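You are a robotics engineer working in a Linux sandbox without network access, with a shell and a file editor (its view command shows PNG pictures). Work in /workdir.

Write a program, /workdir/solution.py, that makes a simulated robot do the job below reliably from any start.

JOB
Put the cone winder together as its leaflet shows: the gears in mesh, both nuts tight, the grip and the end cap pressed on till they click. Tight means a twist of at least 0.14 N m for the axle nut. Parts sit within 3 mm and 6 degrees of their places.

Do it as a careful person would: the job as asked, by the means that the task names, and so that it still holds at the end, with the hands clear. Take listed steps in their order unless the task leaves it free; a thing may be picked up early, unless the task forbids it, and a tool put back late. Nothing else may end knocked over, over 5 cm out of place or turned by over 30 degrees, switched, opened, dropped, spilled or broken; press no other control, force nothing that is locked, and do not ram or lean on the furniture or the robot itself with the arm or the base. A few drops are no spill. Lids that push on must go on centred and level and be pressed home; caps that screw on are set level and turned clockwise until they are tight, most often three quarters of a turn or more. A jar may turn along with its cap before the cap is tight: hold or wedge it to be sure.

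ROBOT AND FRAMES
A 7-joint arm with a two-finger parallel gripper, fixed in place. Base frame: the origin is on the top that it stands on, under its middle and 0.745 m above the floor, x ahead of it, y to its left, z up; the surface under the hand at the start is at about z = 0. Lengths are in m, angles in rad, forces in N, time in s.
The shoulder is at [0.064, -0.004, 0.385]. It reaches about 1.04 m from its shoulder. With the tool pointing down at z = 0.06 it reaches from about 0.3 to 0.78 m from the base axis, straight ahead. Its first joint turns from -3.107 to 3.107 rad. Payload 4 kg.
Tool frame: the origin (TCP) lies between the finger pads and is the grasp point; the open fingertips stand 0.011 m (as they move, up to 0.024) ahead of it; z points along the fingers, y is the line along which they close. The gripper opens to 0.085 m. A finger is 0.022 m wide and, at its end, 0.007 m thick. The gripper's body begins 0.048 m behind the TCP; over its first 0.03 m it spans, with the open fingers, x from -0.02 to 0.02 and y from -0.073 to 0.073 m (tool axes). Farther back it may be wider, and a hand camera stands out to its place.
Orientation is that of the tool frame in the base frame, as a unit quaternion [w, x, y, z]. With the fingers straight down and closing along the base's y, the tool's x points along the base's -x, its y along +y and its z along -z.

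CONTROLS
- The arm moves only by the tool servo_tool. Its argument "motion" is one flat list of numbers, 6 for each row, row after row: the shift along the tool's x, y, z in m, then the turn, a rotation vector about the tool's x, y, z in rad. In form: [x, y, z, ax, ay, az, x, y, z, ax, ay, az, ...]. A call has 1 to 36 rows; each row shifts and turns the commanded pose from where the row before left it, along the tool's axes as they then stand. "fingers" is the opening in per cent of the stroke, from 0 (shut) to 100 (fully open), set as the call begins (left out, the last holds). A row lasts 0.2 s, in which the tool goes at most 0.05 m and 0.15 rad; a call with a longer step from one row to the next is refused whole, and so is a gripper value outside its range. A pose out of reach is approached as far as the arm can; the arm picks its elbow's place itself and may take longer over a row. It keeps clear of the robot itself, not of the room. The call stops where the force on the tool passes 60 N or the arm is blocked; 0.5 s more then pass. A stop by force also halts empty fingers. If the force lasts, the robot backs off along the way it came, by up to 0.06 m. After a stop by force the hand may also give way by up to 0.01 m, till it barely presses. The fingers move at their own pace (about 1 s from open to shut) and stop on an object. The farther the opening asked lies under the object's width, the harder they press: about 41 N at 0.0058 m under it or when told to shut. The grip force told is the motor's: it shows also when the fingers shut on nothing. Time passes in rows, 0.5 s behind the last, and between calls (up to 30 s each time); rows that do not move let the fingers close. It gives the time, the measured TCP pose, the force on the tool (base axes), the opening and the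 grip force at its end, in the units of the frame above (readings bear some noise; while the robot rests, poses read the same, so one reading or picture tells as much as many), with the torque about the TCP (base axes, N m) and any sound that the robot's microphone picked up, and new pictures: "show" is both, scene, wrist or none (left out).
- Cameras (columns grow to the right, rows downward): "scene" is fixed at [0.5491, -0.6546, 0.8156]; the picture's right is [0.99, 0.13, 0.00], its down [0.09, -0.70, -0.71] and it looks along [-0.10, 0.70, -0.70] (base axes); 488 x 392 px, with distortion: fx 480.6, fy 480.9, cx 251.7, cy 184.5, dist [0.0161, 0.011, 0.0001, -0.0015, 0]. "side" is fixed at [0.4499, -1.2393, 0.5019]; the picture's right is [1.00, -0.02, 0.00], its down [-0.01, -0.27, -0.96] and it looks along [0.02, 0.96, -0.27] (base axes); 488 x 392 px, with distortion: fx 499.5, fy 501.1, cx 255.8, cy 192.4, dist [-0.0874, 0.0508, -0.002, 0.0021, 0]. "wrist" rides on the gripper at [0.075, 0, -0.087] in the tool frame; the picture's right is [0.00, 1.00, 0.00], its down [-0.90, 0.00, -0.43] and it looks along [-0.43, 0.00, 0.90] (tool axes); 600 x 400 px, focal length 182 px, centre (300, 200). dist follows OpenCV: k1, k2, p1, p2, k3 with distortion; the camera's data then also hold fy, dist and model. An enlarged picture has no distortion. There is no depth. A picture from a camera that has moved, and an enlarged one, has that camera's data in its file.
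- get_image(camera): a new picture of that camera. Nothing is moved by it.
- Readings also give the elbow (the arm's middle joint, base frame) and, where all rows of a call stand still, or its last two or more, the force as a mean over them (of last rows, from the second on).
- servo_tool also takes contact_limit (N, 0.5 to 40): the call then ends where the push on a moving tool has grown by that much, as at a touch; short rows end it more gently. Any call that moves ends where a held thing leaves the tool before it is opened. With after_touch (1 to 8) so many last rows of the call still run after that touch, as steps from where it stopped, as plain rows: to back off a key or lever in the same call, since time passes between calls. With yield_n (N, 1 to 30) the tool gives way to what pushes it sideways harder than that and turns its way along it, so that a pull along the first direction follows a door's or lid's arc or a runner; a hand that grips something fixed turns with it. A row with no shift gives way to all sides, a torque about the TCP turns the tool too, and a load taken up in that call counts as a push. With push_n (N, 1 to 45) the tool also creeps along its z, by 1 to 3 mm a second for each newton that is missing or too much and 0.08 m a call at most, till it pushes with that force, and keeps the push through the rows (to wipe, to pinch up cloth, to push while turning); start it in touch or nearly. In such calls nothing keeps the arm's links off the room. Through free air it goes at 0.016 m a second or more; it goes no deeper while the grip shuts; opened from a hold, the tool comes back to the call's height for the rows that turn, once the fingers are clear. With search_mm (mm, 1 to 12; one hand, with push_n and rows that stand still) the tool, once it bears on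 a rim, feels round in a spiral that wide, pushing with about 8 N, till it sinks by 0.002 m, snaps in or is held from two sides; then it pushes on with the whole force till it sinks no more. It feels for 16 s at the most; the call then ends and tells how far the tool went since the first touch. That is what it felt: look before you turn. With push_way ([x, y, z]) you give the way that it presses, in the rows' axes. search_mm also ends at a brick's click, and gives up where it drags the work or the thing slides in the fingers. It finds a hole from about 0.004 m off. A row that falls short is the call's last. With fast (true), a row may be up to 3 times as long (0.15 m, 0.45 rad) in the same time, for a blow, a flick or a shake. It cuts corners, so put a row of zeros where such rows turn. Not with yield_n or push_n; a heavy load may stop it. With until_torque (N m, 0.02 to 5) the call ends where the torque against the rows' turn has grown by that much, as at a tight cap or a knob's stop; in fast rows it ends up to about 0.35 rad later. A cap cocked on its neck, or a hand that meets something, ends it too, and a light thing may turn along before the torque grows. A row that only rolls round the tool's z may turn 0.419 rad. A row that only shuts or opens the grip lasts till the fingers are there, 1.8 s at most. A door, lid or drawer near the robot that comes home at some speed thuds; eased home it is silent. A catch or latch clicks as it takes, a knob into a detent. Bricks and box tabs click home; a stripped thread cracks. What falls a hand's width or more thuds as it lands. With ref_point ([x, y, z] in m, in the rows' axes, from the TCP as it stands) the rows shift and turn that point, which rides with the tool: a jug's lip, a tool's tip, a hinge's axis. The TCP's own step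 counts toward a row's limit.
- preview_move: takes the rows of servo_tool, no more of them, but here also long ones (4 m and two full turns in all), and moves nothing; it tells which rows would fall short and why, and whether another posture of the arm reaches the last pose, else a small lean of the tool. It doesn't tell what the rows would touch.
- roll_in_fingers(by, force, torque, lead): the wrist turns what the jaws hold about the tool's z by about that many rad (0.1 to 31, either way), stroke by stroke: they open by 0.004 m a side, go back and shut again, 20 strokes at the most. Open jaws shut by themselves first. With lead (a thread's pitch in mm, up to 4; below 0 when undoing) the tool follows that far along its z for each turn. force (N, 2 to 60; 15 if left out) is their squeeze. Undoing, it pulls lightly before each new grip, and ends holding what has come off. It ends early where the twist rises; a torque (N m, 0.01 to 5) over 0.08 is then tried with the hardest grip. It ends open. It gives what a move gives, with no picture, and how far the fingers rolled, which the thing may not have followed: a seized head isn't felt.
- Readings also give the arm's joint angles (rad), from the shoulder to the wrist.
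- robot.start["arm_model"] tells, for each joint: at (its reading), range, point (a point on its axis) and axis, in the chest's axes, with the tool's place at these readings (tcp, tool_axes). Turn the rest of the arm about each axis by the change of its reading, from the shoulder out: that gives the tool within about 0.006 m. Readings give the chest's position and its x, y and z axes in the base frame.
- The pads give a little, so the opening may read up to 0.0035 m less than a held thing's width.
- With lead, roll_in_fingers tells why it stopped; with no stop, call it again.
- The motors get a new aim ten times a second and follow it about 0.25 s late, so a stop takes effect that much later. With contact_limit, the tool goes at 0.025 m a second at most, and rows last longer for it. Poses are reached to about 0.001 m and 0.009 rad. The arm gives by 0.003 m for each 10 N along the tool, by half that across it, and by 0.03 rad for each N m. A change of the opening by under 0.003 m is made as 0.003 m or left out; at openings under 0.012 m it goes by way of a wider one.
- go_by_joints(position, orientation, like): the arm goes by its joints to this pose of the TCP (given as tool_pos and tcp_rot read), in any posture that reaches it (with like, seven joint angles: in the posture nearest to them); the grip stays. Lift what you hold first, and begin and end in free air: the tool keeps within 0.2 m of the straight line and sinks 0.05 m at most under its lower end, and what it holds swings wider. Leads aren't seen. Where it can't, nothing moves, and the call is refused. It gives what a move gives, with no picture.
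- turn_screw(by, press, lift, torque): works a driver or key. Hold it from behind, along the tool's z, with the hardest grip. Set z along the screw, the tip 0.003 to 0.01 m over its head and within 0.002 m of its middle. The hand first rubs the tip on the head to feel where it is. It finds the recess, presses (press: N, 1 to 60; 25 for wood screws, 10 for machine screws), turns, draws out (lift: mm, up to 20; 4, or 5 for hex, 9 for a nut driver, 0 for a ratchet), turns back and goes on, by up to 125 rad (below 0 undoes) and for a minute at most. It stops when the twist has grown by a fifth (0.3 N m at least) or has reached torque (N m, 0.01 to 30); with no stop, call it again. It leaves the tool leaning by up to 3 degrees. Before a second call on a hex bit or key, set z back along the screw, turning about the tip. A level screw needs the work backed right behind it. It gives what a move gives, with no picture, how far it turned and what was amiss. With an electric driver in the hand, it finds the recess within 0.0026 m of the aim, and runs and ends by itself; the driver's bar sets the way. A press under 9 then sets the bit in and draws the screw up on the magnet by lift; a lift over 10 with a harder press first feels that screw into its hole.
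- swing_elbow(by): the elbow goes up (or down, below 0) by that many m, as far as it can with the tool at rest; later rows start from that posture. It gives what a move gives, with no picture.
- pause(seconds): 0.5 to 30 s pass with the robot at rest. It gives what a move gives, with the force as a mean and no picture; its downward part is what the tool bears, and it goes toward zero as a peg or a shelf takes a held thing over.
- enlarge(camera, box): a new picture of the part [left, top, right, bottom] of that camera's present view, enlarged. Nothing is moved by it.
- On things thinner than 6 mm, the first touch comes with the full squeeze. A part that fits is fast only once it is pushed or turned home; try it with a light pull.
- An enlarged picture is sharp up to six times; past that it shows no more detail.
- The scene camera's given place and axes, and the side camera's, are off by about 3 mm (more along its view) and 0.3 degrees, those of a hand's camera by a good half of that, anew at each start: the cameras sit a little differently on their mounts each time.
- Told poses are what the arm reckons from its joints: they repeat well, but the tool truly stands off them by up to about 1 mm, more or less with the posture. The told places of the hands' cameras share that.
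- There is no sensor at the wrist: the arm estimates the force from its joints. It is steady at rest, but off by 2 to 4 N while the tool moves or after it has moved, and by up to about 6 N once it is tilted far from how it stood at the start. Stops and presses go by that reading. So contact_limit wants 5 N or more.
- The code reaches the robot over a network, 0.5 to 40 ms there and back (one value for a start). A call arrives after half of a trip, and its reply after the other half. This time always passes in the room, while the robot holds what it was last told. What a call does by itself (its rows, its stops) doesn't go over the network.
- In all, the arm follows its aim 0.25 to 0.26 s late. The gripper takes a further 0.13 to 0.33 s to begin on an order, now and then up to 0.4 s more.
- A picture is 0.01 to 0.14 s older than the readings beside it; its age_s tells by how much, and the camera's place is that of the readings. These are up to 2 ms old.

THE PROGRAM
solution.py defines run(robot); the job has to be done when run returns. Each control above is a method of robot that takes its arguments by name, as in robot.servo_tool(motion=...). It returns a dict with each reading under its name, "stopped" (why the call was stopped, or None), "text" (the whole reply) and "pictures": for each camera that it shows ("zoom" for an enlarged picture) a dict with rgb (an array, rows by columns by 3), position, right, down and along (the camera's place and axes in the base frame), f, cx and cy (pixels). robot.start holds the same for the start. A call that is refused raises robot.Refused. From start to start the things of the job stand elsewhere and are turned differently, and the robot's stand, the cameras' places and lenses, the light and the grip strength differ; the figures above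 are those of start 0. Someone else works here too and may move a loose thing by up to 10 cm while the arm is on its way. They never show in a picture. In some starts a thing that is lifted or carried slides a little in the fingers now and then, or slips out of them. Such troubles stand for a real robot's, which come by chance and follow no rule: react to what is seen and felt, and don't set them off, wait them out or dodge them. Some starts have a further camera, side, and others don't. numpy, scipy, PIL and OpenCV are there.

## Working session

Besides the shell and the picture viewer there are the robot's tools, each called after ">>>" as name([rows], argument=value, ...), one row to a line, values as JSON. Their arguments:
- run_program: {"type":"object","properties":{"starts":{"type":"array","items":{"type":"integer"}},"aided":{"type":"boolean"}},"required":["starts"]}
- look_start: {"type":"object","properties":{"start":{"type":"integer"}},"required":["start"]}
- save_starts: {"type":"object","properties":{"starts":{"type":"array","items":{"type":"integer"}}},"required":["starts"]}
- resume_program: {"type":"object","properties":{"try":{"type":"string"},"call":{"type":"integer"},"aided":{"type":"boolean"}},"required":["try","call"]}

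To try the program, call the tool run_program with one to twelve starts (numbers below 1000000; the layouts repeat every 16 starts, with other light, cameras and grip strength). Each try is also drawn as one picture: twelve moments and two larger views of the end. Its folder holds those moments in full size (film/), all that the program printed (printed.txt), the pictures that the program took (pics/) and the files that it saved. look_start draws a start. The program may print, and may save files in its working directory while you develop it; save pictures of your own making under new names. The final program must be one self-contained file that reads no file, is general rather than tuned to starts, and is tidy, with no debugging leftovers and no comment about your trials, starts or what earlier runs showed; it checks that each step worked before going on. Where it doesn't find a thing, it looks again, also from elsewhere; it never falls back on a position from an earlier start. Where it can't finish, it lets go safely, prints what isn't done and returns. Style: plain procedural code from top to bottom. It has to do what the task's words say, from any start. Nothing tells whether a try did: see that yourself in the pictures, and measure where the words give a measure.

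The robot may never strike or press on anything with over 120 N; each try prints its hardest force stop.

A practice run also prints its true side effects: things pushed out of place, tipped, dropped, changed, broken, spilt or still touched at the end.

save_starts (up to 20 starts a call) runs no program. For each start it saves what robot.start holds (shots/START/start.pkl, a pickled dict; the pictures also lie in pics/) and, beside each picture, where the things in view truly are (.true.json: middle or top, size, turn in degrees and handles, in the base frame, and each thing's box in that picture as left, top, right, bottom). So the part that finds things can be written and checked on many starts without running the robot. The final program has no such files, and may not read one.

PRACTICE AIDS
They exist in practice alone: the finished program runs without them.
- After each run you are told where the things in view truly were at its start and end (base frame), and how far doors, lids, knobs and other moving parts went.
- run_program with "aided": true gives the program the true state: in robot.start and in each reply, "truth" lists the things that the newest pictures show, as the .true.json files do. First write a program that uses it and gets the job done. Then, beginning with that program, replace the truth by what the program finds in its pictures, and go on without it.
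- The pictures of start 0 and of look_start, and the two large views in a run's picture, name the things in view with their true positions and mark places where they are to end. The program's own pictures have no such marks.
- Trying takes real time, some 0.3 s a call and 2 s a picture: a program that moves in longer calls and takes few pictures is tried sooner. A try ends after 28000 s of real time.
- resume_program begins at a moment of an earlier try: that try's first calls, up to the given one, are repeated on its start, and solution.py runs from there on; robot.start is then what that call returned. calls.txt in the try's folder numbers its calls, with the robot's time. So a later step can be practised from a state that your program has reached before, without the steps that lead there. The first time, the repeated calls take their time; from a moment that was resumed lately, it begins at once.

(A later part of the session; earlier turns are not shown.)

```bash
cd /workdir && cat src/40_arm.py src/50_camera.py src/60_board.py
```

```text
# ---------------------------------------------------------------- the arm

SHOULDER = np.array([0.06, 0.0, 0.385])
UPPER_ARM, FOREARM, WRIST_TO_TCP = 0.4208, 0.3143, 0.3095
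FULL_GAP = 0.085
OVER_PARTS, OVER_LEAFLETS = 0.125, 0.29


class Slipped(Exception):
    """The held part has left the fingers."""


def tool():
    w, x, y, z = now.reading["tcp_rot"]
    return pose(now.reading["tool_pos"], Rotation.from_quat([x, y, z, w]).as_rotvec())


def bearing_of(point):
    return np.arctan2(point[1] - SHOULDER[1], point[0] - SHOULDER[0])


def fingertip(gap):
    """How far the fingertips stand ahead of the TCP at an opening."""
    return np.sqrt(0.0571 ** 2 - (gap / 2 - 0.005) ** 2) - 0.0325


def hand_skin(gap):
    """Points on the fingers, the gripper, the camera and the wrist, in the tool frame."""
    tip, half = fingertip(gap), gap / 2
    rib = np.array([(0.011, half, tip), (0.011, half + 0.007, tip), (0.011, half + 0.013, tip - 0.007),
                    (0.014, half + 0.014, tip - 0.037), (0.015, half + 0.033, tip - 0.045),
                    (0.02, 0.066 + gap / 12, -0.07), (0.02, 0.06 + gap / 6, -0.09)])
    rib = np.concatenate([np.linspace(a, b, 2 + int(norm(b - a) / 0.005)) for a, b in zip(rib, rib[1:])])
    points = [rib * (x, y, 1) for x in (-1, -0.5, 0, 0.5, 1) for y in (-1, 1)]
    for back, front, side, z in ((0.04, 0.097, 0.015, -0.08), (-0.055, -0.03, 0.02, -0.08),
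                                 (-0.02, 0.02, 0.03, -0.048), (0.03, 0.075, 0.048, -0.137)):
        points.append([(x, y, z) for x in np.arange(back, front + 0.004, 0.007)
                       for y in np.linspace(-side, side, 7)])
    for radius, z in ((0.04, -0.1), (0.047, -0.15), (0.047, -0.2), (0.05, -0.25), (0.06, -0.3)):
        points.append([radius * heading(a) + (0, 0, z) for a in np.arange(0, 2 * PI, 0.3)])
    return np.concatenate(points)


def forward(joints):
    """The tool's pose and the arm's Jacobian at these joint angles."""
    arm = now.robot.start["arm_model"]
    T, axes = pose(now.robot.start["chest position"]), []
    for angle, point, axis in zip(np.subtract(joints, arm["at"]), arm["point"], arm["axis"]):
        axes.append((apply(T, point), T[:3, :3] @ axis))
        T = T @ pose(point, np.multiply(axis, angle)) @ pose(np.negative(point))
    end = pose(arm["tcp"])
    end[:3, :3] = np.transpose(arm["tool_axes"])
    T = T @ end
    points, axes = np.array(axes).transpose(1, 0, 2)
    return T, np.c_[np.cross(axes, T[:3, 3] - points), axes].T


def rough_posture(T):
    """Joint angles for T with the elbow straight over the arm's line; None if it is too near or far."""
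    wrist = apply(T, (0, 0, -WRIST_TO_TCP)) - SHOULDER
    span, bearing = norm(wrist), np.arctan2(wrist[1], wrist[0])
    if not 0.25 < span < 0.73:
        return None
    shoulder = np.arccos(wrist[2] / span) - np.arccos(
        (UPPER_ARM ** 2 + span ** 2 - FOREARM ** 2) / (2 * UPPER_ARM * span))
    elbow = np.arccos((span ** 2 - UPPER_ARM ** 2 - FOREARM ** 2) / (2 * UPPER_ARM * FOREARM))
    pitch = np.arctan2(T[:3, 2] @ heading(bearing), T[2, 2]) % (2 * PI)
    roll = wrap(yaw_of(T) + PI - bearing)
    return np.array([bearing, shoulder, 0, elbow, 0, pitch - shoulder - elbow, roll])


def roughly_in_reach(T):
    joints = rough_posture(T)
    return joints is not None and 0.4 < joints[3] < 2.46 and abs(joints[6]) < 2.75


def posture(T):
    """Joint angles that reach T without flipping the wrist; None if there are none."""
    joints = rough_posture(T)
    for _ in range(0 if joints is None else 12):
        U, J = forward(joints)
        miss = np.r_[T[:3, 3] - U[:3, 3], turn_of(T @ inv(U))]
        if np.abs(miss).max() < 1e-3:
            return joints if np.all(np.abs(joints) < (3, 2.1, 1.2, 2.52, 1.5, 2, 3.03)) else None
        joints = joints + J.T @ np.linalg.solve(J @ J.T + 1e-5 * np.eye(6), miss)
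    return None


def rows_for(poses):
    steps = [inv(A) @ B for A, B in zip([now.aim, *poses], poses)]
    return [float(v) for step in steps for v in (*step[:3, 3], *turn_of(step))]


def holds():
    return now.reading["gripper_force"] > 1.5 and now.reading["finger_gap"] > 0.004


def mislay(part):
    """Forgets where a part is, and notes that it has to be looked for near there."""
    now.parts = [other for other in now.parts if other is not part]
    now.mislaid.append((part.kind, apply(part.T, part.kind.middle) * (1, 1, 0)))


def note(reading):
    """Keeps the robot's newest reading, and with it the pose of the held part."""
    now.reading = reading
    now.clicked |= "snap" in str(reading.get("heard"))
    if now.held:
        now.held.T = tool() @ now.grasp
        if not holds():
            mislay(now.held)
            now.held, now.aim = None, tool()
            raise Slipped


def servo(poses, **options):
    """Takes the tool through poses. True if it got to the last one."""
    for first in range(0, len(poses), 36):
        some = poses[first:first + 36]
        note(now.robot.servo_tool(motion=rows_for(some), **options))
        now.aim = some[-1]
        if now.reading["stopped"] or "push_n" in options or norm((tool() - now.aim)[:3, 3]) > 0.006:
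            now.aim = tool()
            return False
    return True


def line_to(T, step):
    shift, turn = (T - now.aim)[:3, 3], turn_of(inv(now.aim) @ T)
    count = max(1, int(np.ceil(max(norm(shift) / step, norm(turn) / 0.12))))
    return [pose(shift * t) @ now.aim @ pose(turn=turn * t) for t in np.arange(1, count + 1) / count]


def move(T, step=0.03):
    return servo(line_to(T, step) + [T])


def feel_to(T, limit=8):
    """Goes slowly to T, or until the tool touches something. True if it got there."""
    if servo(line_to(T, 0.004) + [T], contact_limit=limit):
        return True
    now.aim[:3, :3] = T[:3, :3]
    return False


def would_reach(*poses):
    return "every row is in reach" in now.robot.preview_move(motion=rows_for(poses))["text"]


def set_fingers(gap):
    servo([now.aim], fingers=float(np.clip(gap / FULL_GAP * 100, 0, 100)))


def hop(T, joints):
    """Goes by the joints to T, in the given posture."""
    x, y, z, w = Rotation.from_matrix(T[:3, :3]).as_quat()
    try:
        note(now.robot.go_by_joints(position=T[:3, 3].tolist(), orientation=[w, x, y, z], like=joints.tolist()))
    except now.robot.Refused:
        return move(T)
    now.aim = tool() if now.reading["stopped"] else T
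    return not now.reading["stopped"]


def obstacles(but=None):
    """Everything known that the hand must keep clear of."""
    points = [apply(part.T, part.kind.skin) for part in now.parts
              if part is not but and part is not now.held]
    return cKDTree(np.concatenate([apply(now.board, BOARD_SKIN), *points]))


def gaps(tree, points, enough):
    """How far points are, up to `enough`, from obstacles and from the leaflet with the room under it."""
    x, y, z = np.moveaxis(apply(inv(now.leaflet), points), -1, 0)
    over_leaflet = np.max([z * np.sin(LEAFLET_LEAN) - y * np.cos(LEAFLET_LEAN), y - 0.195, z - 0.267], 0)
    leaflet = norm(np.maximum(0, [np.abs(x) - 0.21, over_leaflet]), axis=0)
    return np.minimum(tree.query(points, distance_upper_bound=enough)[0], np.minimum(leaflet, enough))


def clearance(tree, points, enough):
    return gaps(tree, points, enough).min()


def cross_to(T, headroom):
    """Goes up, across and down to T, as low as is clear of everything. True if it got there."""
    start, tree = now.aim, obstacles()
    body = hand_skin(now.reading["finger_gap"])
    if now.held:
        body = np.r_[body, apply(now.grasp, now.held.kind.skin[::3])]
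    for height in np.arange(0.14, 0.46, 0.02):
        ends = [raised(U, max(0, height - U[2, 3])) for U in (start, T)]
        first, last = (posture(U) for U in ends)
        if last is None:
            continue
        first = np.array(now.reading["joint angles"]) if first is None else first
        count = 2 + int(np.max(np.abs(last - first) / ((0.03,) * 6 + (0.15,))))
        path = [(forward(joints)[0], joints) for joints in np.linspace(first, last, count)]
        swept = np.concatenate([apply(U, body) for U, _ in path])
        if swept[:, 2].min() > headroom and clearance(tree, swept, 0.02) >= 0.02:
            break
    else:
        return False
    if ends[0][2, 3] > start[2, 3] and not move(ends[0]):
        return False
    return all(hop(*leg) for leg in [*path[25:-5:25], (ends[1], last)]) and move(T)


def travel(T, headroom=OVER_PARTS):
    """Takes the tool to T, if need be by way of an easy posture over the board. True if it got there."""
    if cross_to(T, headroom):
        return True
    middle = now.board[:3, 3]
    return (middle[2] == 0 and posture(T) is not None
            and cross_to(hand_pose(middle + (0, 0, 0.25), bearing_of(middle)), OVER_PARTS)
            and cross_to(T, headroom))

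# ---------------------------------------------------------------- the cameras

def picture_from(shot):
    T = pose(shot["position"])
    T[:3, :3] = np.transpose([shot["right"], shot["down"], shot["along"]])
    return SimpleNamespace(T=T, f=shot["f"], centre=np.array([shot["cx"], shot["cy"]]) - 0.5,
                           rgb=shot["rgb"], slopes={}, fingers=[])


def snap(point, span):
    """An enlarged picture from the hand camera that shows `span` m around a point."""
    whole, hand = picture_from(now.robot.start["pictures"]["wrist"]), tool()
    whole.T = hand @ now.mount
    size = np.array(whole.rgb.shape[1::-1])
    half = size / 2 * np.clip(span / norm(point - whole.T[:3, 3]) * whole.f / size[1], 1 / 6, 1)
    middle = np.clip(pixels(whole, point), half, size - half)
    reply = now.robot.enlarge(camera="wrist", box=[*map(float, np.r_[middle - half, middle + half])])
    picture = picture_from(reply["pictures"]["zoom"])
    picture.T[:3, 3] -= now.camera_error[:3, 3]
    picture.T[:3, :3] = now.camera_error[:3, :3].T @ picture.T[:3, :3]
    picture.eye = whole.T @ now.mount_error
    picture.T = picture.eye @ inv(whole.T) @ picture.T
    gap = now.reading["finger_gap"] / MM
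    tip = fingertip(gap * MM) / MM
    blocks = [block(12.5, 9, tip - 60, tip + 1.2, (0, side * (gap / 2 + 8.2))) for side in (-1, 1)]
    picture.hand, picture.fingers = hand, [(solid(*blocks, spacing=1), hand)]
    return picture


def close_up(part):
    kind = part.kind
    return snap(apply(part.T, kind.middle), max(2 * kind.radius, 0.6 * kind.height) + 0.028)


def ground(centre, half, step, height=0.0):
    """A square grid of points at one height, rows along y."""
    marks = np.arange(-half, half, step)
    x, y = np.meshgrid(centre[0] + marks, centre[1] + marks)
    return np.stack([x, y, 0 * x + height], -1)


def in_view(picture, points):
    """Which points lie in the picture and, for the hand camera, ahead of the fingers."""
    seen = inside(picture, pixels(picture, points), 1)
    if picture.fingers:
        rays = (points - picture.eye[:3, 3]) @ picture.hand[:3, :3]
        seen &= rays[..., 0] > -0.55 * rays[..., 2]
    return seen


def look_down(point, height=0.32, turn=0.0):
    """Takes the hand camera over a point; for a near or far one the hand leans towards it."""
    bearing, distance = bearing_of(point), norm((point - SHOULDER)[:2])
    tilt = np.clip(2 * (distance - np.clip(distance, 0.28, 0.62)), -0.35, 0.4) * np.cos(turn)
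    reach = np.clip(distance - 0.04 * np.cos(turn) - 0.2 * tilt, 0.26, 0.62 + 0.2 * abs(tilt))
    place = SHOULDER * (1, 1, 0) + reach * heading(bearing) + (0, 0, height)
    return travel(hand_pose(place, bearing + turn, tilt), OVER_LEAFLETS)


# ---------------------------------------------------------------- finding the board

def board_guesses(picture, centre, half, step):
    """Where a picture shows an evenly warm-coloured slab of the board's size, best first."""
    points = ground(centre, half, step, 0.018)
    seen = in_view(picture, points)
    rgb = sample(picture.rgb, pixels(picture, points) * seen[..., None]).astype(np.float32) + 6
    warmth = np.clip(np.log(rgb[..., 0] ** 2 / rgb[..., 1] / rgb[..., 2]), 0, 1.5)
    warmth = np.where(seen, warmth, 0.5).astype(np.float32)
    patch, scores = ground((0, 0), 0.19, step), []
    yaws = np.radians(np.arange(0, 180, 3))
    for yaw in yaws:
        x, y, _ = np.abs(apply(level(yaw=-yaw), patch)).transpose(2, 0, 1)
        slab = (x < 0.15) & (y < 0.06)
        rim = (x < 0.175) & (y < 0.085) & ~slab
        mean, square, around = (cv2.filter2D(image, -1, np.float32(mask / mask.sum()))
                                for image, mask in ((warmth, slab), (warmth ** 2, slab), (warmth, rim)))
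        scores.append(mean - around - np.sqrt(np.abs(square - mean ** 2)))
    best, yaw, guesses = np.max(scores, 0), yaws[np.argmax(scores, 0)], []
    while len(guesses) < 2 and best.max() > 0.1:
        cell = np.unravel_index(np.argmax(best), best.shape)
        guesses.append(level(points[cell] * (1, 1, 0), yaw[cell]))
        best[norm(points - points[cell], axis=-1) < 0.15] = 0
    return guesses


def measure_board(guess):
    """Pictures the board's pins with the hand turned four ways. That gives the board's pose and
    the errors of the hand camera's told place. None if it is not the board."""
    centre = guess[:3, 3]
    now.camera_error = now.mount_error = pose()
    if not look_down(centre):
        return None
    guess = board_guesses(snap(centre, 0.45), centre, 0.25, 0.002)
    if not guess:
        return None
    board, hands, told, pictures = guess[0], [], [], []
    for turn, height in zip((np.arange(4) - 1.5) * PI / 2, (0.2, 0.125, 0.2, 0.125)):
        if not travel(hand_pose(raised(board, height)[:3, 3], bearing_of(board[:3, 3]) + turn)):
            return None
        hands.append(tool())
        told.append(picture_from(now.robot.get_image(camera="wrist")["pictures"]["wrist"]).T)
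        pictures += [snap(apply(board, (x, 0, 0.035)), 0.13) for x in (-0.08, 0.08)]

    def average(poses):
        turn = Rotation.from_matrix([T[:3, :3] for T in poses]).mean().as_rotvec()
        return pose(np.mean([T[:3, 3] for T in poses], 0), turn)

    now.mount = average([inv(hand) @ camera for hand, camera in zip(hands, told)])
    error = average([camera @ inv(hand @ now.mount) for hand, camera in zip(hands, told)])
    error[:3, 3] = np.mean([(camera - hand @ now.mount)[:3, 3] for hand, camera in zip(hands, told)], 0)
    for picture in pictures:
        picture.T[:3, 3] -= error[:3, 3]
        picture.T[:3, :3] = error[:3, :3].T @ picture.T[:3, :3]
    spread = [0.01, 0.01, 0, 0, 0, 0.05]
    board = max((fit(BOARD_MODEL, spun(board, yaw), pictures, spread, search=40, reaches=(6,))
                 for yaw in (0, PI)), key=lambda found: found[1])[0]
    board = fit(BOARD_MODEL, board, pictures, spread, search=16, reaches=(6,))[0]
    board, score, mount_error = fit(BOARD_MODEL, board, pictures, spread + [0.002] * 3 + [0.003] * 3,
                                    search=16, reaches=(6, 4, 3, 2.5))
    if score < 0.35:
        return None
    now.camera_error, now.mount_error = error, mount_error
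    return board


def find_board():
    """Looks for the board in the scene camera's picture, then with the hand camera all round."""
    size = now.robot.start["pictures"]["scene"]["rgb"].shape
    for bearing in (None, 0.0, -0.9, 0.9, -1.8, 1.8):
        if bearing is None:
            reply = now.robot.enlarge(camera="scene", box=[0, 0, size[1], size[0]])
            picture = picture_from(reply["pictures"]["zoom"])
        elif look_down(SHOULDER + 0.42 * heading(bearing), 0.42):
            picture = snap(tool()[:3, 3] * (1, 1, 0), 2.0)
        else:
            continue
        for guess in board_guesses(picture, SHOULDER, 0.9, 0.005):
            if 0.3 < norm((guess[:3, 3] - SHOULDER)[:2]) < 0.72:
                board = measure_board(guess)
                if board is not None:
                    return board
    raise RuntimeError("the base board was not found")
```

```bash
cd /workdir && cat src/70_find.py src/75_search.py
```

```text
# ---------------------------------------------------------------- finding the parts

LOOKOUTS = [(-0.22, -0.2), (0, -0.2), (0.22, -0.2), (0.22, 0.1), (0, 0.05), (-0.22, 0.1)]
CELL = 0.005


def tints(rgb):
    """Red over green, blue over green and brightness, as logarithms."""
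    red, green, blue = np.moveaxis(np.log(rgb.astype(np.float32) + 8), -1, 0)
    return np.stack([red - green, blue - green, (red + green + blue) / 3], -1)


def table_tint(picture):
    """The colour of the table round the board."""
    points = ground(now.board[:3, 3], 0.25, 0.005)
    x, y, _ = np.abs(apply(inv(now.board), points)).transpose(2, 0, 1)
    beside = in_view(picture, points) & (x < 0.2) & (y > 0.07) & (y < 0.14)
    return np.median(sample(tints(picture.rgb), pixels(picture, points))[beside], 0)


def scale_of(picture):
    """Pixels to the metre at the table."""
    return picture.f * -picture.T[2, 2] / picture.T[2, 3]


def against_table(picture):
    """The picture's tints less those of the table around each pixel."""
    tint = tints(cv2.GaussianBlur(picture.rgb, (0, 0), 0.8)) - now.table
    grey = np.float32(norm(tint[..., :2], axis=-1) < 0.07) + 1e-4
    blur = 0.02 * scale_of(picture)
    tint[..., 2] -= (cv2.GaussianBlur(tint[..., 2] * grey, (0, 0), blur)
                     / cv2.GaussianBlur(grey, (0, 0), blur))
    return tint


def likeness(kind, tint):
    """How much each pixel looks like a kind of part, from 0 to 1."""
    hue, brightness = kind.tint[:2], kind.tint[2]
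    depth = norm(hue)
    if depth < 0.1:
        plain = np.exp(-0.5 * (norm(tint[..., :2] - hue, axis=-1) / 0.08) ** 2)
        return plain * np.clip(2 * tint[..., 2] / brightness - 0.4, 0, 1)
    along, across = tint[..., :2] @ hue / depth, tint[..., :2] @ (-hue[1], hue[0]) / depth
    return np.exp(-0.5 * ((np.log(np.maximum(along / depth, 0.01)) / 0.5) ** 2
                          + (across / (0.03 + 0.15 * depth)) ** 2
                          + ((tint[..., 2] - brightness) / 0.6) ** 2))


def silhouette(model, T, picture):
    mask = np.zeros(picture.rgb.shape[:2], np.uint8)
    for quad in np.round(np.clip(pixels(picture, apply(T, model.quads)), -9e3, 9e3)).astype(np.int32):
        cv2.fillConvexPoly(mask, quad, 1)
    return mask > 0


def cast(picture, uv, height):
    """The points at a height that pixels look at."""
    rays = np.concatenate([(uv - picture.centre) / picture.f, 1 + 0 * uv[..., :1]], -1) @ picture.T[:3, :3].T
    return picture.T[:3, 3] + rays * (height - picture.T[2, 3]) / np.minimum(rays[..., 2:], -1e-3)


def best_of(model, poses, picture, search, covers=()):
    """Of several poses, the one whose outline matches best, shifted level to its match."""
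    score, shift, T = max(((*best_shift(picture, outline(model, T, picture, covers), search), T)
                           for T in poses), key=lambda found: found[0])
    middle = apply(T, model.points.mean(0))
    return pose(cast(picture, pixels(picture, middle) + shift, middle[2]) - middle) @ T, score


def spins(kind, T):
    """A pose turned about the part's axis in steps, over one repeat of its outline."""
    if not kind.repeats:
        return [T]
    steps = 18 if kind is GUIDE else 8
    return [spun(T, a * 2 * PI / kind.repeats) for a in np.arange(steps) / steps - 0.5]


def of_kind(kind):
    return [part for part in now.parts if part.kind is kind]


def loose_parts(kind):
    return [part for part in of_kind(kind) if not part.fitted]


def covers_of(parts):
    return [(part.kind.model, part.T) for part in parts]


def near_covers(point, but=None):
    return covers_of(part for part in now.parts if part is not but and norm(part.T[:3, 3] - point) < 0.15)


def usable_pixels(picture, covers):
    """Where a picture shows the kit's end of the table, not hidden by the fingers, the leaflet or a cover."""
    rows, columns = np.indices(picture.rgb.shape[:2])
    points = cast(picture, np.stack([columns, rows], -1), 0)
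    usable = in_view(picture, points) & (np.abs(apply(inv(now.board), points)).max(-1) < 0.44)
    for model, T in [(LEAFLET_MODEL, now.leaflet), *covers]:
        usable &= ~silhouette(model, T, picture)
    return usable


def grown(mask, by):
    return cv2.dilate(np.uint8(mask), np.ones((2 * int(by) + 1,) * 2)) > 0


def patches(alike, size, count):
    """The middles of patches of about `size` pixels' radius that stand out in a likeness, best first."""
    blobs = cv2.GaussianBlur(alike, (0, 0), 0.5 * size) - cv2.GaussianBlur(alike, (0, 0), 1.5 * size)
    found = []
    while len(found) < count and blobs.max() > 0.08:
        row, column = np.unravel_index(np.argmax(blobs), blobs.shape)
        cv2.circle(blobs, (int(column), int(row)), int(2 * size), 0, -1)
        found.append(np.array([column, row]))
    return found


def patch_size(kind, picture):
    return scale_of(picture) * max(kind.radius, 0.2 * kind.height)


def colour_match(kind, T, picture, alike):
    """How much better the part's colour fills its silhouette than the rim round it."""
    shape = silhouette(kind.model, T, picture)
    rim = grown(shape, 0.004 * scale_of(picture)) & ~shape
    return alike[shape].mean() - alike[rim].mean() if shape.any() and rim.any() else 0.0


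def sightings(kind, picture, tint, usable):
    """Where a picture shows parts of one kind standing on the table, each with a merit near 1 or more."""
    alike, size, found = np.float32(likeness(kind, tint) * usable), patch_size(kind, picture), []
    for uv in patches(alike, size, 8 if kind is COLLAR else 4):
        place = cast(picture, uv, 0.5 * kind.height) * (1, 1, 0)
        T, score = best_of(kind.model, spins(kind, level(place)), picture, 2 * int(0.4 * size + 2))
        if score < 0.4 * kind.shows:
            continue
        spread = [0.005, 0.005, 0, 0, 0, 0.1 * (kind.repeats > 0)]
        T, score, _ = fit(kind.model, T, [picture], spread, reaches=(3, 2.5))
        if in_view(picture, apply(T, kind.skin)).mean() < 0.8:
            continue
        merit = score / kind.shows + 0.6 * colour_match(kind, T, picture, alike)
        if merit > 0.92 and usable[silhouette(kind.model, T, picture)].mean() > 0.5:
            found.append(part_of(kind, T, merit, on_table=True))
    return sorted(found, key=lambda part: -part.merit)


def is_gone(part, picture, usable):
    """Whether the picture has a clear view of a part's place, and the part isn't there."""
    kind = part.kind
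    if not in_view(picture, apply(part.T, kind.skin)).all():
        return False
    if usable[silhouette(kind.model, part.T, picture)].mean() < 0.8:
        return False
    score = best_shift(picture, outline(kind.model, part.T, picture), 0.002 * scale_of(picture), 1)[0]
    return score < 0.55 * kind.shows


def take_stock(picture):
    """Brings the list of parts that stand on the table, and the map of other clutter, up to date."""
    tint = against_table(picture)
    standing = [part for part in now.parts if part.on_table]
    now.parts = [part for part in now.parts if not part.on_table]
    usable = usable_pixels(picture, [(SLAB_MODEL, now.board), *covers_of(now.parts)])
    for kind in KINDS:
        seen = sightings(kind, picture, tint, usable)
        for part in seen + [part for part in standing if part.kind is kind]:
            if any(apart(part.T, other.T) < kind.radius for other in now.parts if other is not now.held):
                continue
            if not any(part is new for new in seen) and is_gone(part, picture, usable):
                mislay(part)
            else:
                now.parts.append(part)
        for part in of_kind(kind):
            usable &= ~silhouette(kind.model, part.T, picture)

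    seen = in_view(picture, now.ground)
    uv = np.round(pixels(picture, now.ground[seen])).astype(int)
    coloured = norm(cv2.blur(tint, (3, 3))[..., :2], axis=-1) > 0.1
    now.clutter[seen] = (coloured & ~grown(~usable, 0.006 * scale_of(picture)))[uv[:, 1], uv[:, 0]]


def survey():
    """Looks over the table round the board, for the leaflet and the loose parts."""
    pictures = []
    for x, y in LOOKOUTS:
        point = apply(now.board, (x, y, 0))
        look_down(point)
        pictures.append(snap(point, 0.42))
    now.table = table_tint(pictures[-2])
    now.leaflet = fit(LEAFLET_MODEL, now.board @ pose((0, 0.148, 0)), pictures[-3:],
                      [0.02, 0.02, 0, 0, 0, 0.05], search=20, reaches=(6, 4, 3))[0]
    now.ground = ground(now.board[:3, 3], 0.5, CELL)
    now.clutter = np.zeros(now.ground.shape[:2], bool)
    for picture in pictures:
        take_stock(picture)
    now.foreign = cKDTree(np.r_[now.ground[now.clutter], [(0, 0, 0)]])
    # The table's edges aren't known, but what lies between things that stand on it is table too.
    things = [apply(now.board, BOARD_SKIN), *(apply(part.T, part.kind.skin) for part in now.parts)]
    now.tabletop = Delaunay(np.concatenate(things)[::7, :2]).find_simplex(now.ground[..., :2]) >= 0


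# ---------------------------------------------------------------- searching for moved and fallen parts

FLOORS = np.array([0, 18, 40]) * MM  # the table, the board and the face of a fitted gear
LEANS = ((0.2, 8), (0.45, 12), (0.8, 16), (1.2, 24), (1.57, 36), (1.75, 36), (2.2, 16), (2.7, 8))


def stray_colour(kind, picture):
    """Above 0 where a pixel looks like a kind of part, below 0 where it doesn't, and 0 where a known
    part is. Small parts may lie on the fitted crank gear."""
    known = [part for part in now.parts if not (part.fitted and part.kind is CRANK and kind.size < 0.05)]
    return np.float32((likeness(kind, against_table(picture)) - 0.25) * usable_pixels(picture, covers_of(known)))


def stray_patches(kind, picture):
    """Where a picture shows patches of a part's colour that do not belong to the neighbouring kits."""
    found = patches(1.3 * np.maximum(stray_colour(kind, picture), 0), patch_size(kind, picture), 6)
    places = [cast(picture, uv, min(kind.radius, 0.02)) for uv in found]
    return [place for place in places
            if now.foreign.query_ball_point(place * (1, 1, 0), 0.012, return_length=True) < 6]


def crossing(eyes, points):
    """The point nearest to the lines from each eye through its point."""
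    rays = [(point - eye) / norm(point - eye) for eye, point in zip(eyes, points)]
    across = [np.eye(3) - np.outer(ray, ray) for ray in rays]
    return np.linalg.lstsq(sum(across), sum(A @ eye for A, eye in zip(across, eyes)), rcond=None)[0]


def attitudes(kind, middle, leans, rolls):
    """Poses round a part's middle that lean by each angle in so many directions."""
    return [spun(level(middle, bearing) @ pose(turn=(0, lean, 0)) @ pose(-kind.middle), roll)
            for lean, count in leans for bearing in np.arange(count) * 2 * PI / count
            for roll in np.arange(0, PI, PI / rolls if kind is GUIDE else PI)]


def spectrum_of(picture, colour):
    """A picture's edges and a map of colour, both at a third of their size and Fourier transformed."""
    small = cv2.GaussianBlur(np.sqrt(picture.rgb.astype(np.float32) + 4), (0, 0), 2.5)[1::3, 1::3]
    gy, gx = np.gradient(small, axis=(0, 1))
    edges = np.sum((gx + 1j * gy) ** 2, -1) / (np.sum(gx ** 2 + gy ** 2, -1) + 0.15 ** 2)
    return np.fft.fft2([edges, 0.9 * colour[1::3, 1::3]])


def likeliest_place(kind, T, pictures, spectra, heights):
    """Shifts a pose, resting at one of the heights, to where the pictures agree best with the part's
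    outline and colour. Gives that agreement and the pose."""
    middle, step = apply(T, kind.middle), 2.5 / scale_of(pictures[0])
    rest = middle[2] - apply(T, kind.skin)[:, 2].min()
    places = np.reshape([ground(middle, 0.4 * kind.size + 0.005, step, rest + z) for z in heights], (-1, 3))
    total = np.zeros(len(places))
    for picture, spectrum in zip(pictures, spectra):
        edge, stamp = outline(kind.model, T, picture), np.zeros_like(spectrum)
        np.add.at(stamp[0], tuple(np.int32(edge.uv.T[::-1] / 3)), edge.weight * (edge.normal @ (1, 1j)) ** 2)
        stamp[1] = silhouette(kind.model, T, picture)[1::3, 1::3]
        scores = np.fft.ifft2(np.sum(spectrum * np.conj(np.fft.fft2(stamp)), 0)).real
        across, down = np.int32(np.round((pixels(picture, places) - pixels(picture, middle)) / 3)).T
        total += scores[down % scores.shape[0], across % scores.shape[1]] - 0.15 * edge.weight.sum()
    return total.max(), pose(places[np.argmax(total)] - middle) @ T


def by_crank_pin(T, picture):
    """Turns the crank gear's pose by whole teeth till its pin, bare or with the grip on it, is where
    the picture shows it."""
    def score(U):
        edges = (outline(PIN_ON_CRANK_MODEL, U, picture),
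                 outline(GRIP.model, U @ pose(np.r_[CRANK_PIN, 12.5] * MM), picture))
        return max(best_shift(picture, edge, 2, 1, 1.2)[0] for edge in edges)

    return max((spun(T, tooth * PI / 16) for tooth in range(32)), key=score)


def how_it_lies(kind, pictures, middle):
    """The pose of a part that two pictures show near `middle`, and its merit. A part that stands
    straight on a floor is the likelier."""
    covers = [(BOARD_MODEL, now.board), (SLAB_MODEL, now.board), *near_covers(middle)]
    colours = [stray_colour(kind, picture) for picture in pictures]
    spectra = [spectrum_of(*view) for view in zip(pictures, colours)]

    def likeliest(poses, heights, count):
        placed = [likeliest_place(kind, T, pictures, spectra, heights) for T in poses]
        return [T for _, T in sorted(placed, key=lambda found: -found[0])[:count]]

    def refined(T, spread, favour):
        if kind.repeats > 2:
            T = max(spins(kind, T), key=lambda U: sum(best_shift(p, outline(kind.model, U, p), 4)[0]
                                                      for p in pictures))
        T, score, _ = fit(kind.model, T, pictures, [0.01, 0.01, *spread, 0.15 * (kind.repeats > 0)],
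                          covers, 6, (7, 5, 3), T @ pose(kind.middle))
        evidence, merit = 0.0, score / kind.shows
        for picture, colour in zip(pictures, colours):
            evidence += (score - 0.15) * outline(kind.model, T, picture, covers).weight.sum()
            evidence += 0.1 * colour[silhouette(kind.model, T, picture)].sum()
            merit += 0.3 * colour_match(kind, T, picture, colour)
        return favour * evidence, merit, T

    straight, heights = attitudes(kind, middle, ((0, 1), (PI, 1)), 12), np.arange(0, 0.045, 0.003)
    leaning = likeliest(straight + attitudes(kind, middle, LEANS, 4), heights, 24)
    found = [refined(T, (0.01, 0.15, 0.15), 1.0) for T in likeliest(leaning, heights, 8)]
    found += [refined(T, (0.0007, 0, 0), 1.1) for floor in FLOORS
              for T in likeliest(likeliest(straight, [floor], 6), [floor], 2)]
    _, merit, T = max(found, key=lambda choice: choice[0])
    return (by_crank_pin(T, pictures[0]) if kind is CRANK else T), merit


def inspect(kind, place):
    """Looks at a patch of a part's colour from two sides. If it is such a part, it is listed."""
    pictures, points = [], []
    for turn in (-1.3, 1.3, 0, 2.4):
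        if len(pictures) < 2 and look_down(place + 0.06 * heading(bearing_of(place) + turn), turn=turn):
            seen = stray_patches(kind, snap(place, kind.size + 0.14))
            point = min(seen, key=lambda point: norm(point - place), default=None)
            if point is not None and norm(point - place) < 0.06:
                points.append(point)
                pictures.append(snap(point, 2.6 * kind.size))
    if len(pictures) < 2:
        return
    middle = crossing([picture.T[:3, 3] for picture in pictures], points)
    if not -0.02 < middle[2] < 0.15:
        return
    part = part_of(kind, *how_it_lies(kind, pictures, middle), on_table=False)
    if part.merit < 0.85 or lowest(part) < -0.005:
        return
    if kind in (COLLAR, ROLLER) and lean_of(part.T) > 2.4:  # alike at both ends
        part.T = part.T @ pose((0, 0, kind.height), (PI, 0, 0))
    if lean_of(part.T) < 0.08:
        part.T = level(apply(part.T, kind.middle) - kind.middle, yaw_of(part.T))
    floor = FLOORS[np.argmin(np.abs(FLOORS - lowest(part)))]
    if abs(floor - lowest(part)) < 0.003 or lowest(part) < 0:
        part.T = raised(part.T, floor - lowest(part))
    if has_fallen(part):
        around_waist = kind.skin[np.abs(kind.skin[:, 2] - kind.waist) < 0.012]
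        part.width = 2 * norm(around_waist[:, :2], axis=1).max()
    part.merit += 1  # a stray part may be in the way, so it is taken before the others
    now.parts.append(part)


def search(kind, points, wanted):
    """Looks from over one point after another, until so many parts of a kind are known."""
    for point in points:
        if len(of_kind(kind)) < wanted and look_down(point):
            picture = snap(point, 0.36)
            for place in stray_patches(kind, picture)[:3]:
                if len(of_kind(kind)) < wanted:
                    inspect(kind, place)
            take_stock(picture)


def find(kind):
    """The likeliest loose part of a kind. Parts that have gone astray are first looked for round
    where they were last; if none of the kind is known, the whole table is searched."""
    for _ in range(len(now.mislaid)):
        lost, place = now.mislaid.pop()
        search(lost, [place] + [place + 0.13 * heading(a * 2 * PI / 5) for a in range(5)], lost.count)
    grid = [apply(now.board, (x, y, 0)) for y in (0, -0.17, 0.2, -0.34) for x in (-0.11, 0.11, 0.32, -0.32)]
    search(kind, grid, len(of_kind(kind)) - len(loose_parts(kind)) + 1)
    if not loose_parts(kind):
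        raise RuntimeError(f"the {kind.name} was not found")
    return max(loose_parts(kind), key=lambda part: part.merit)
```

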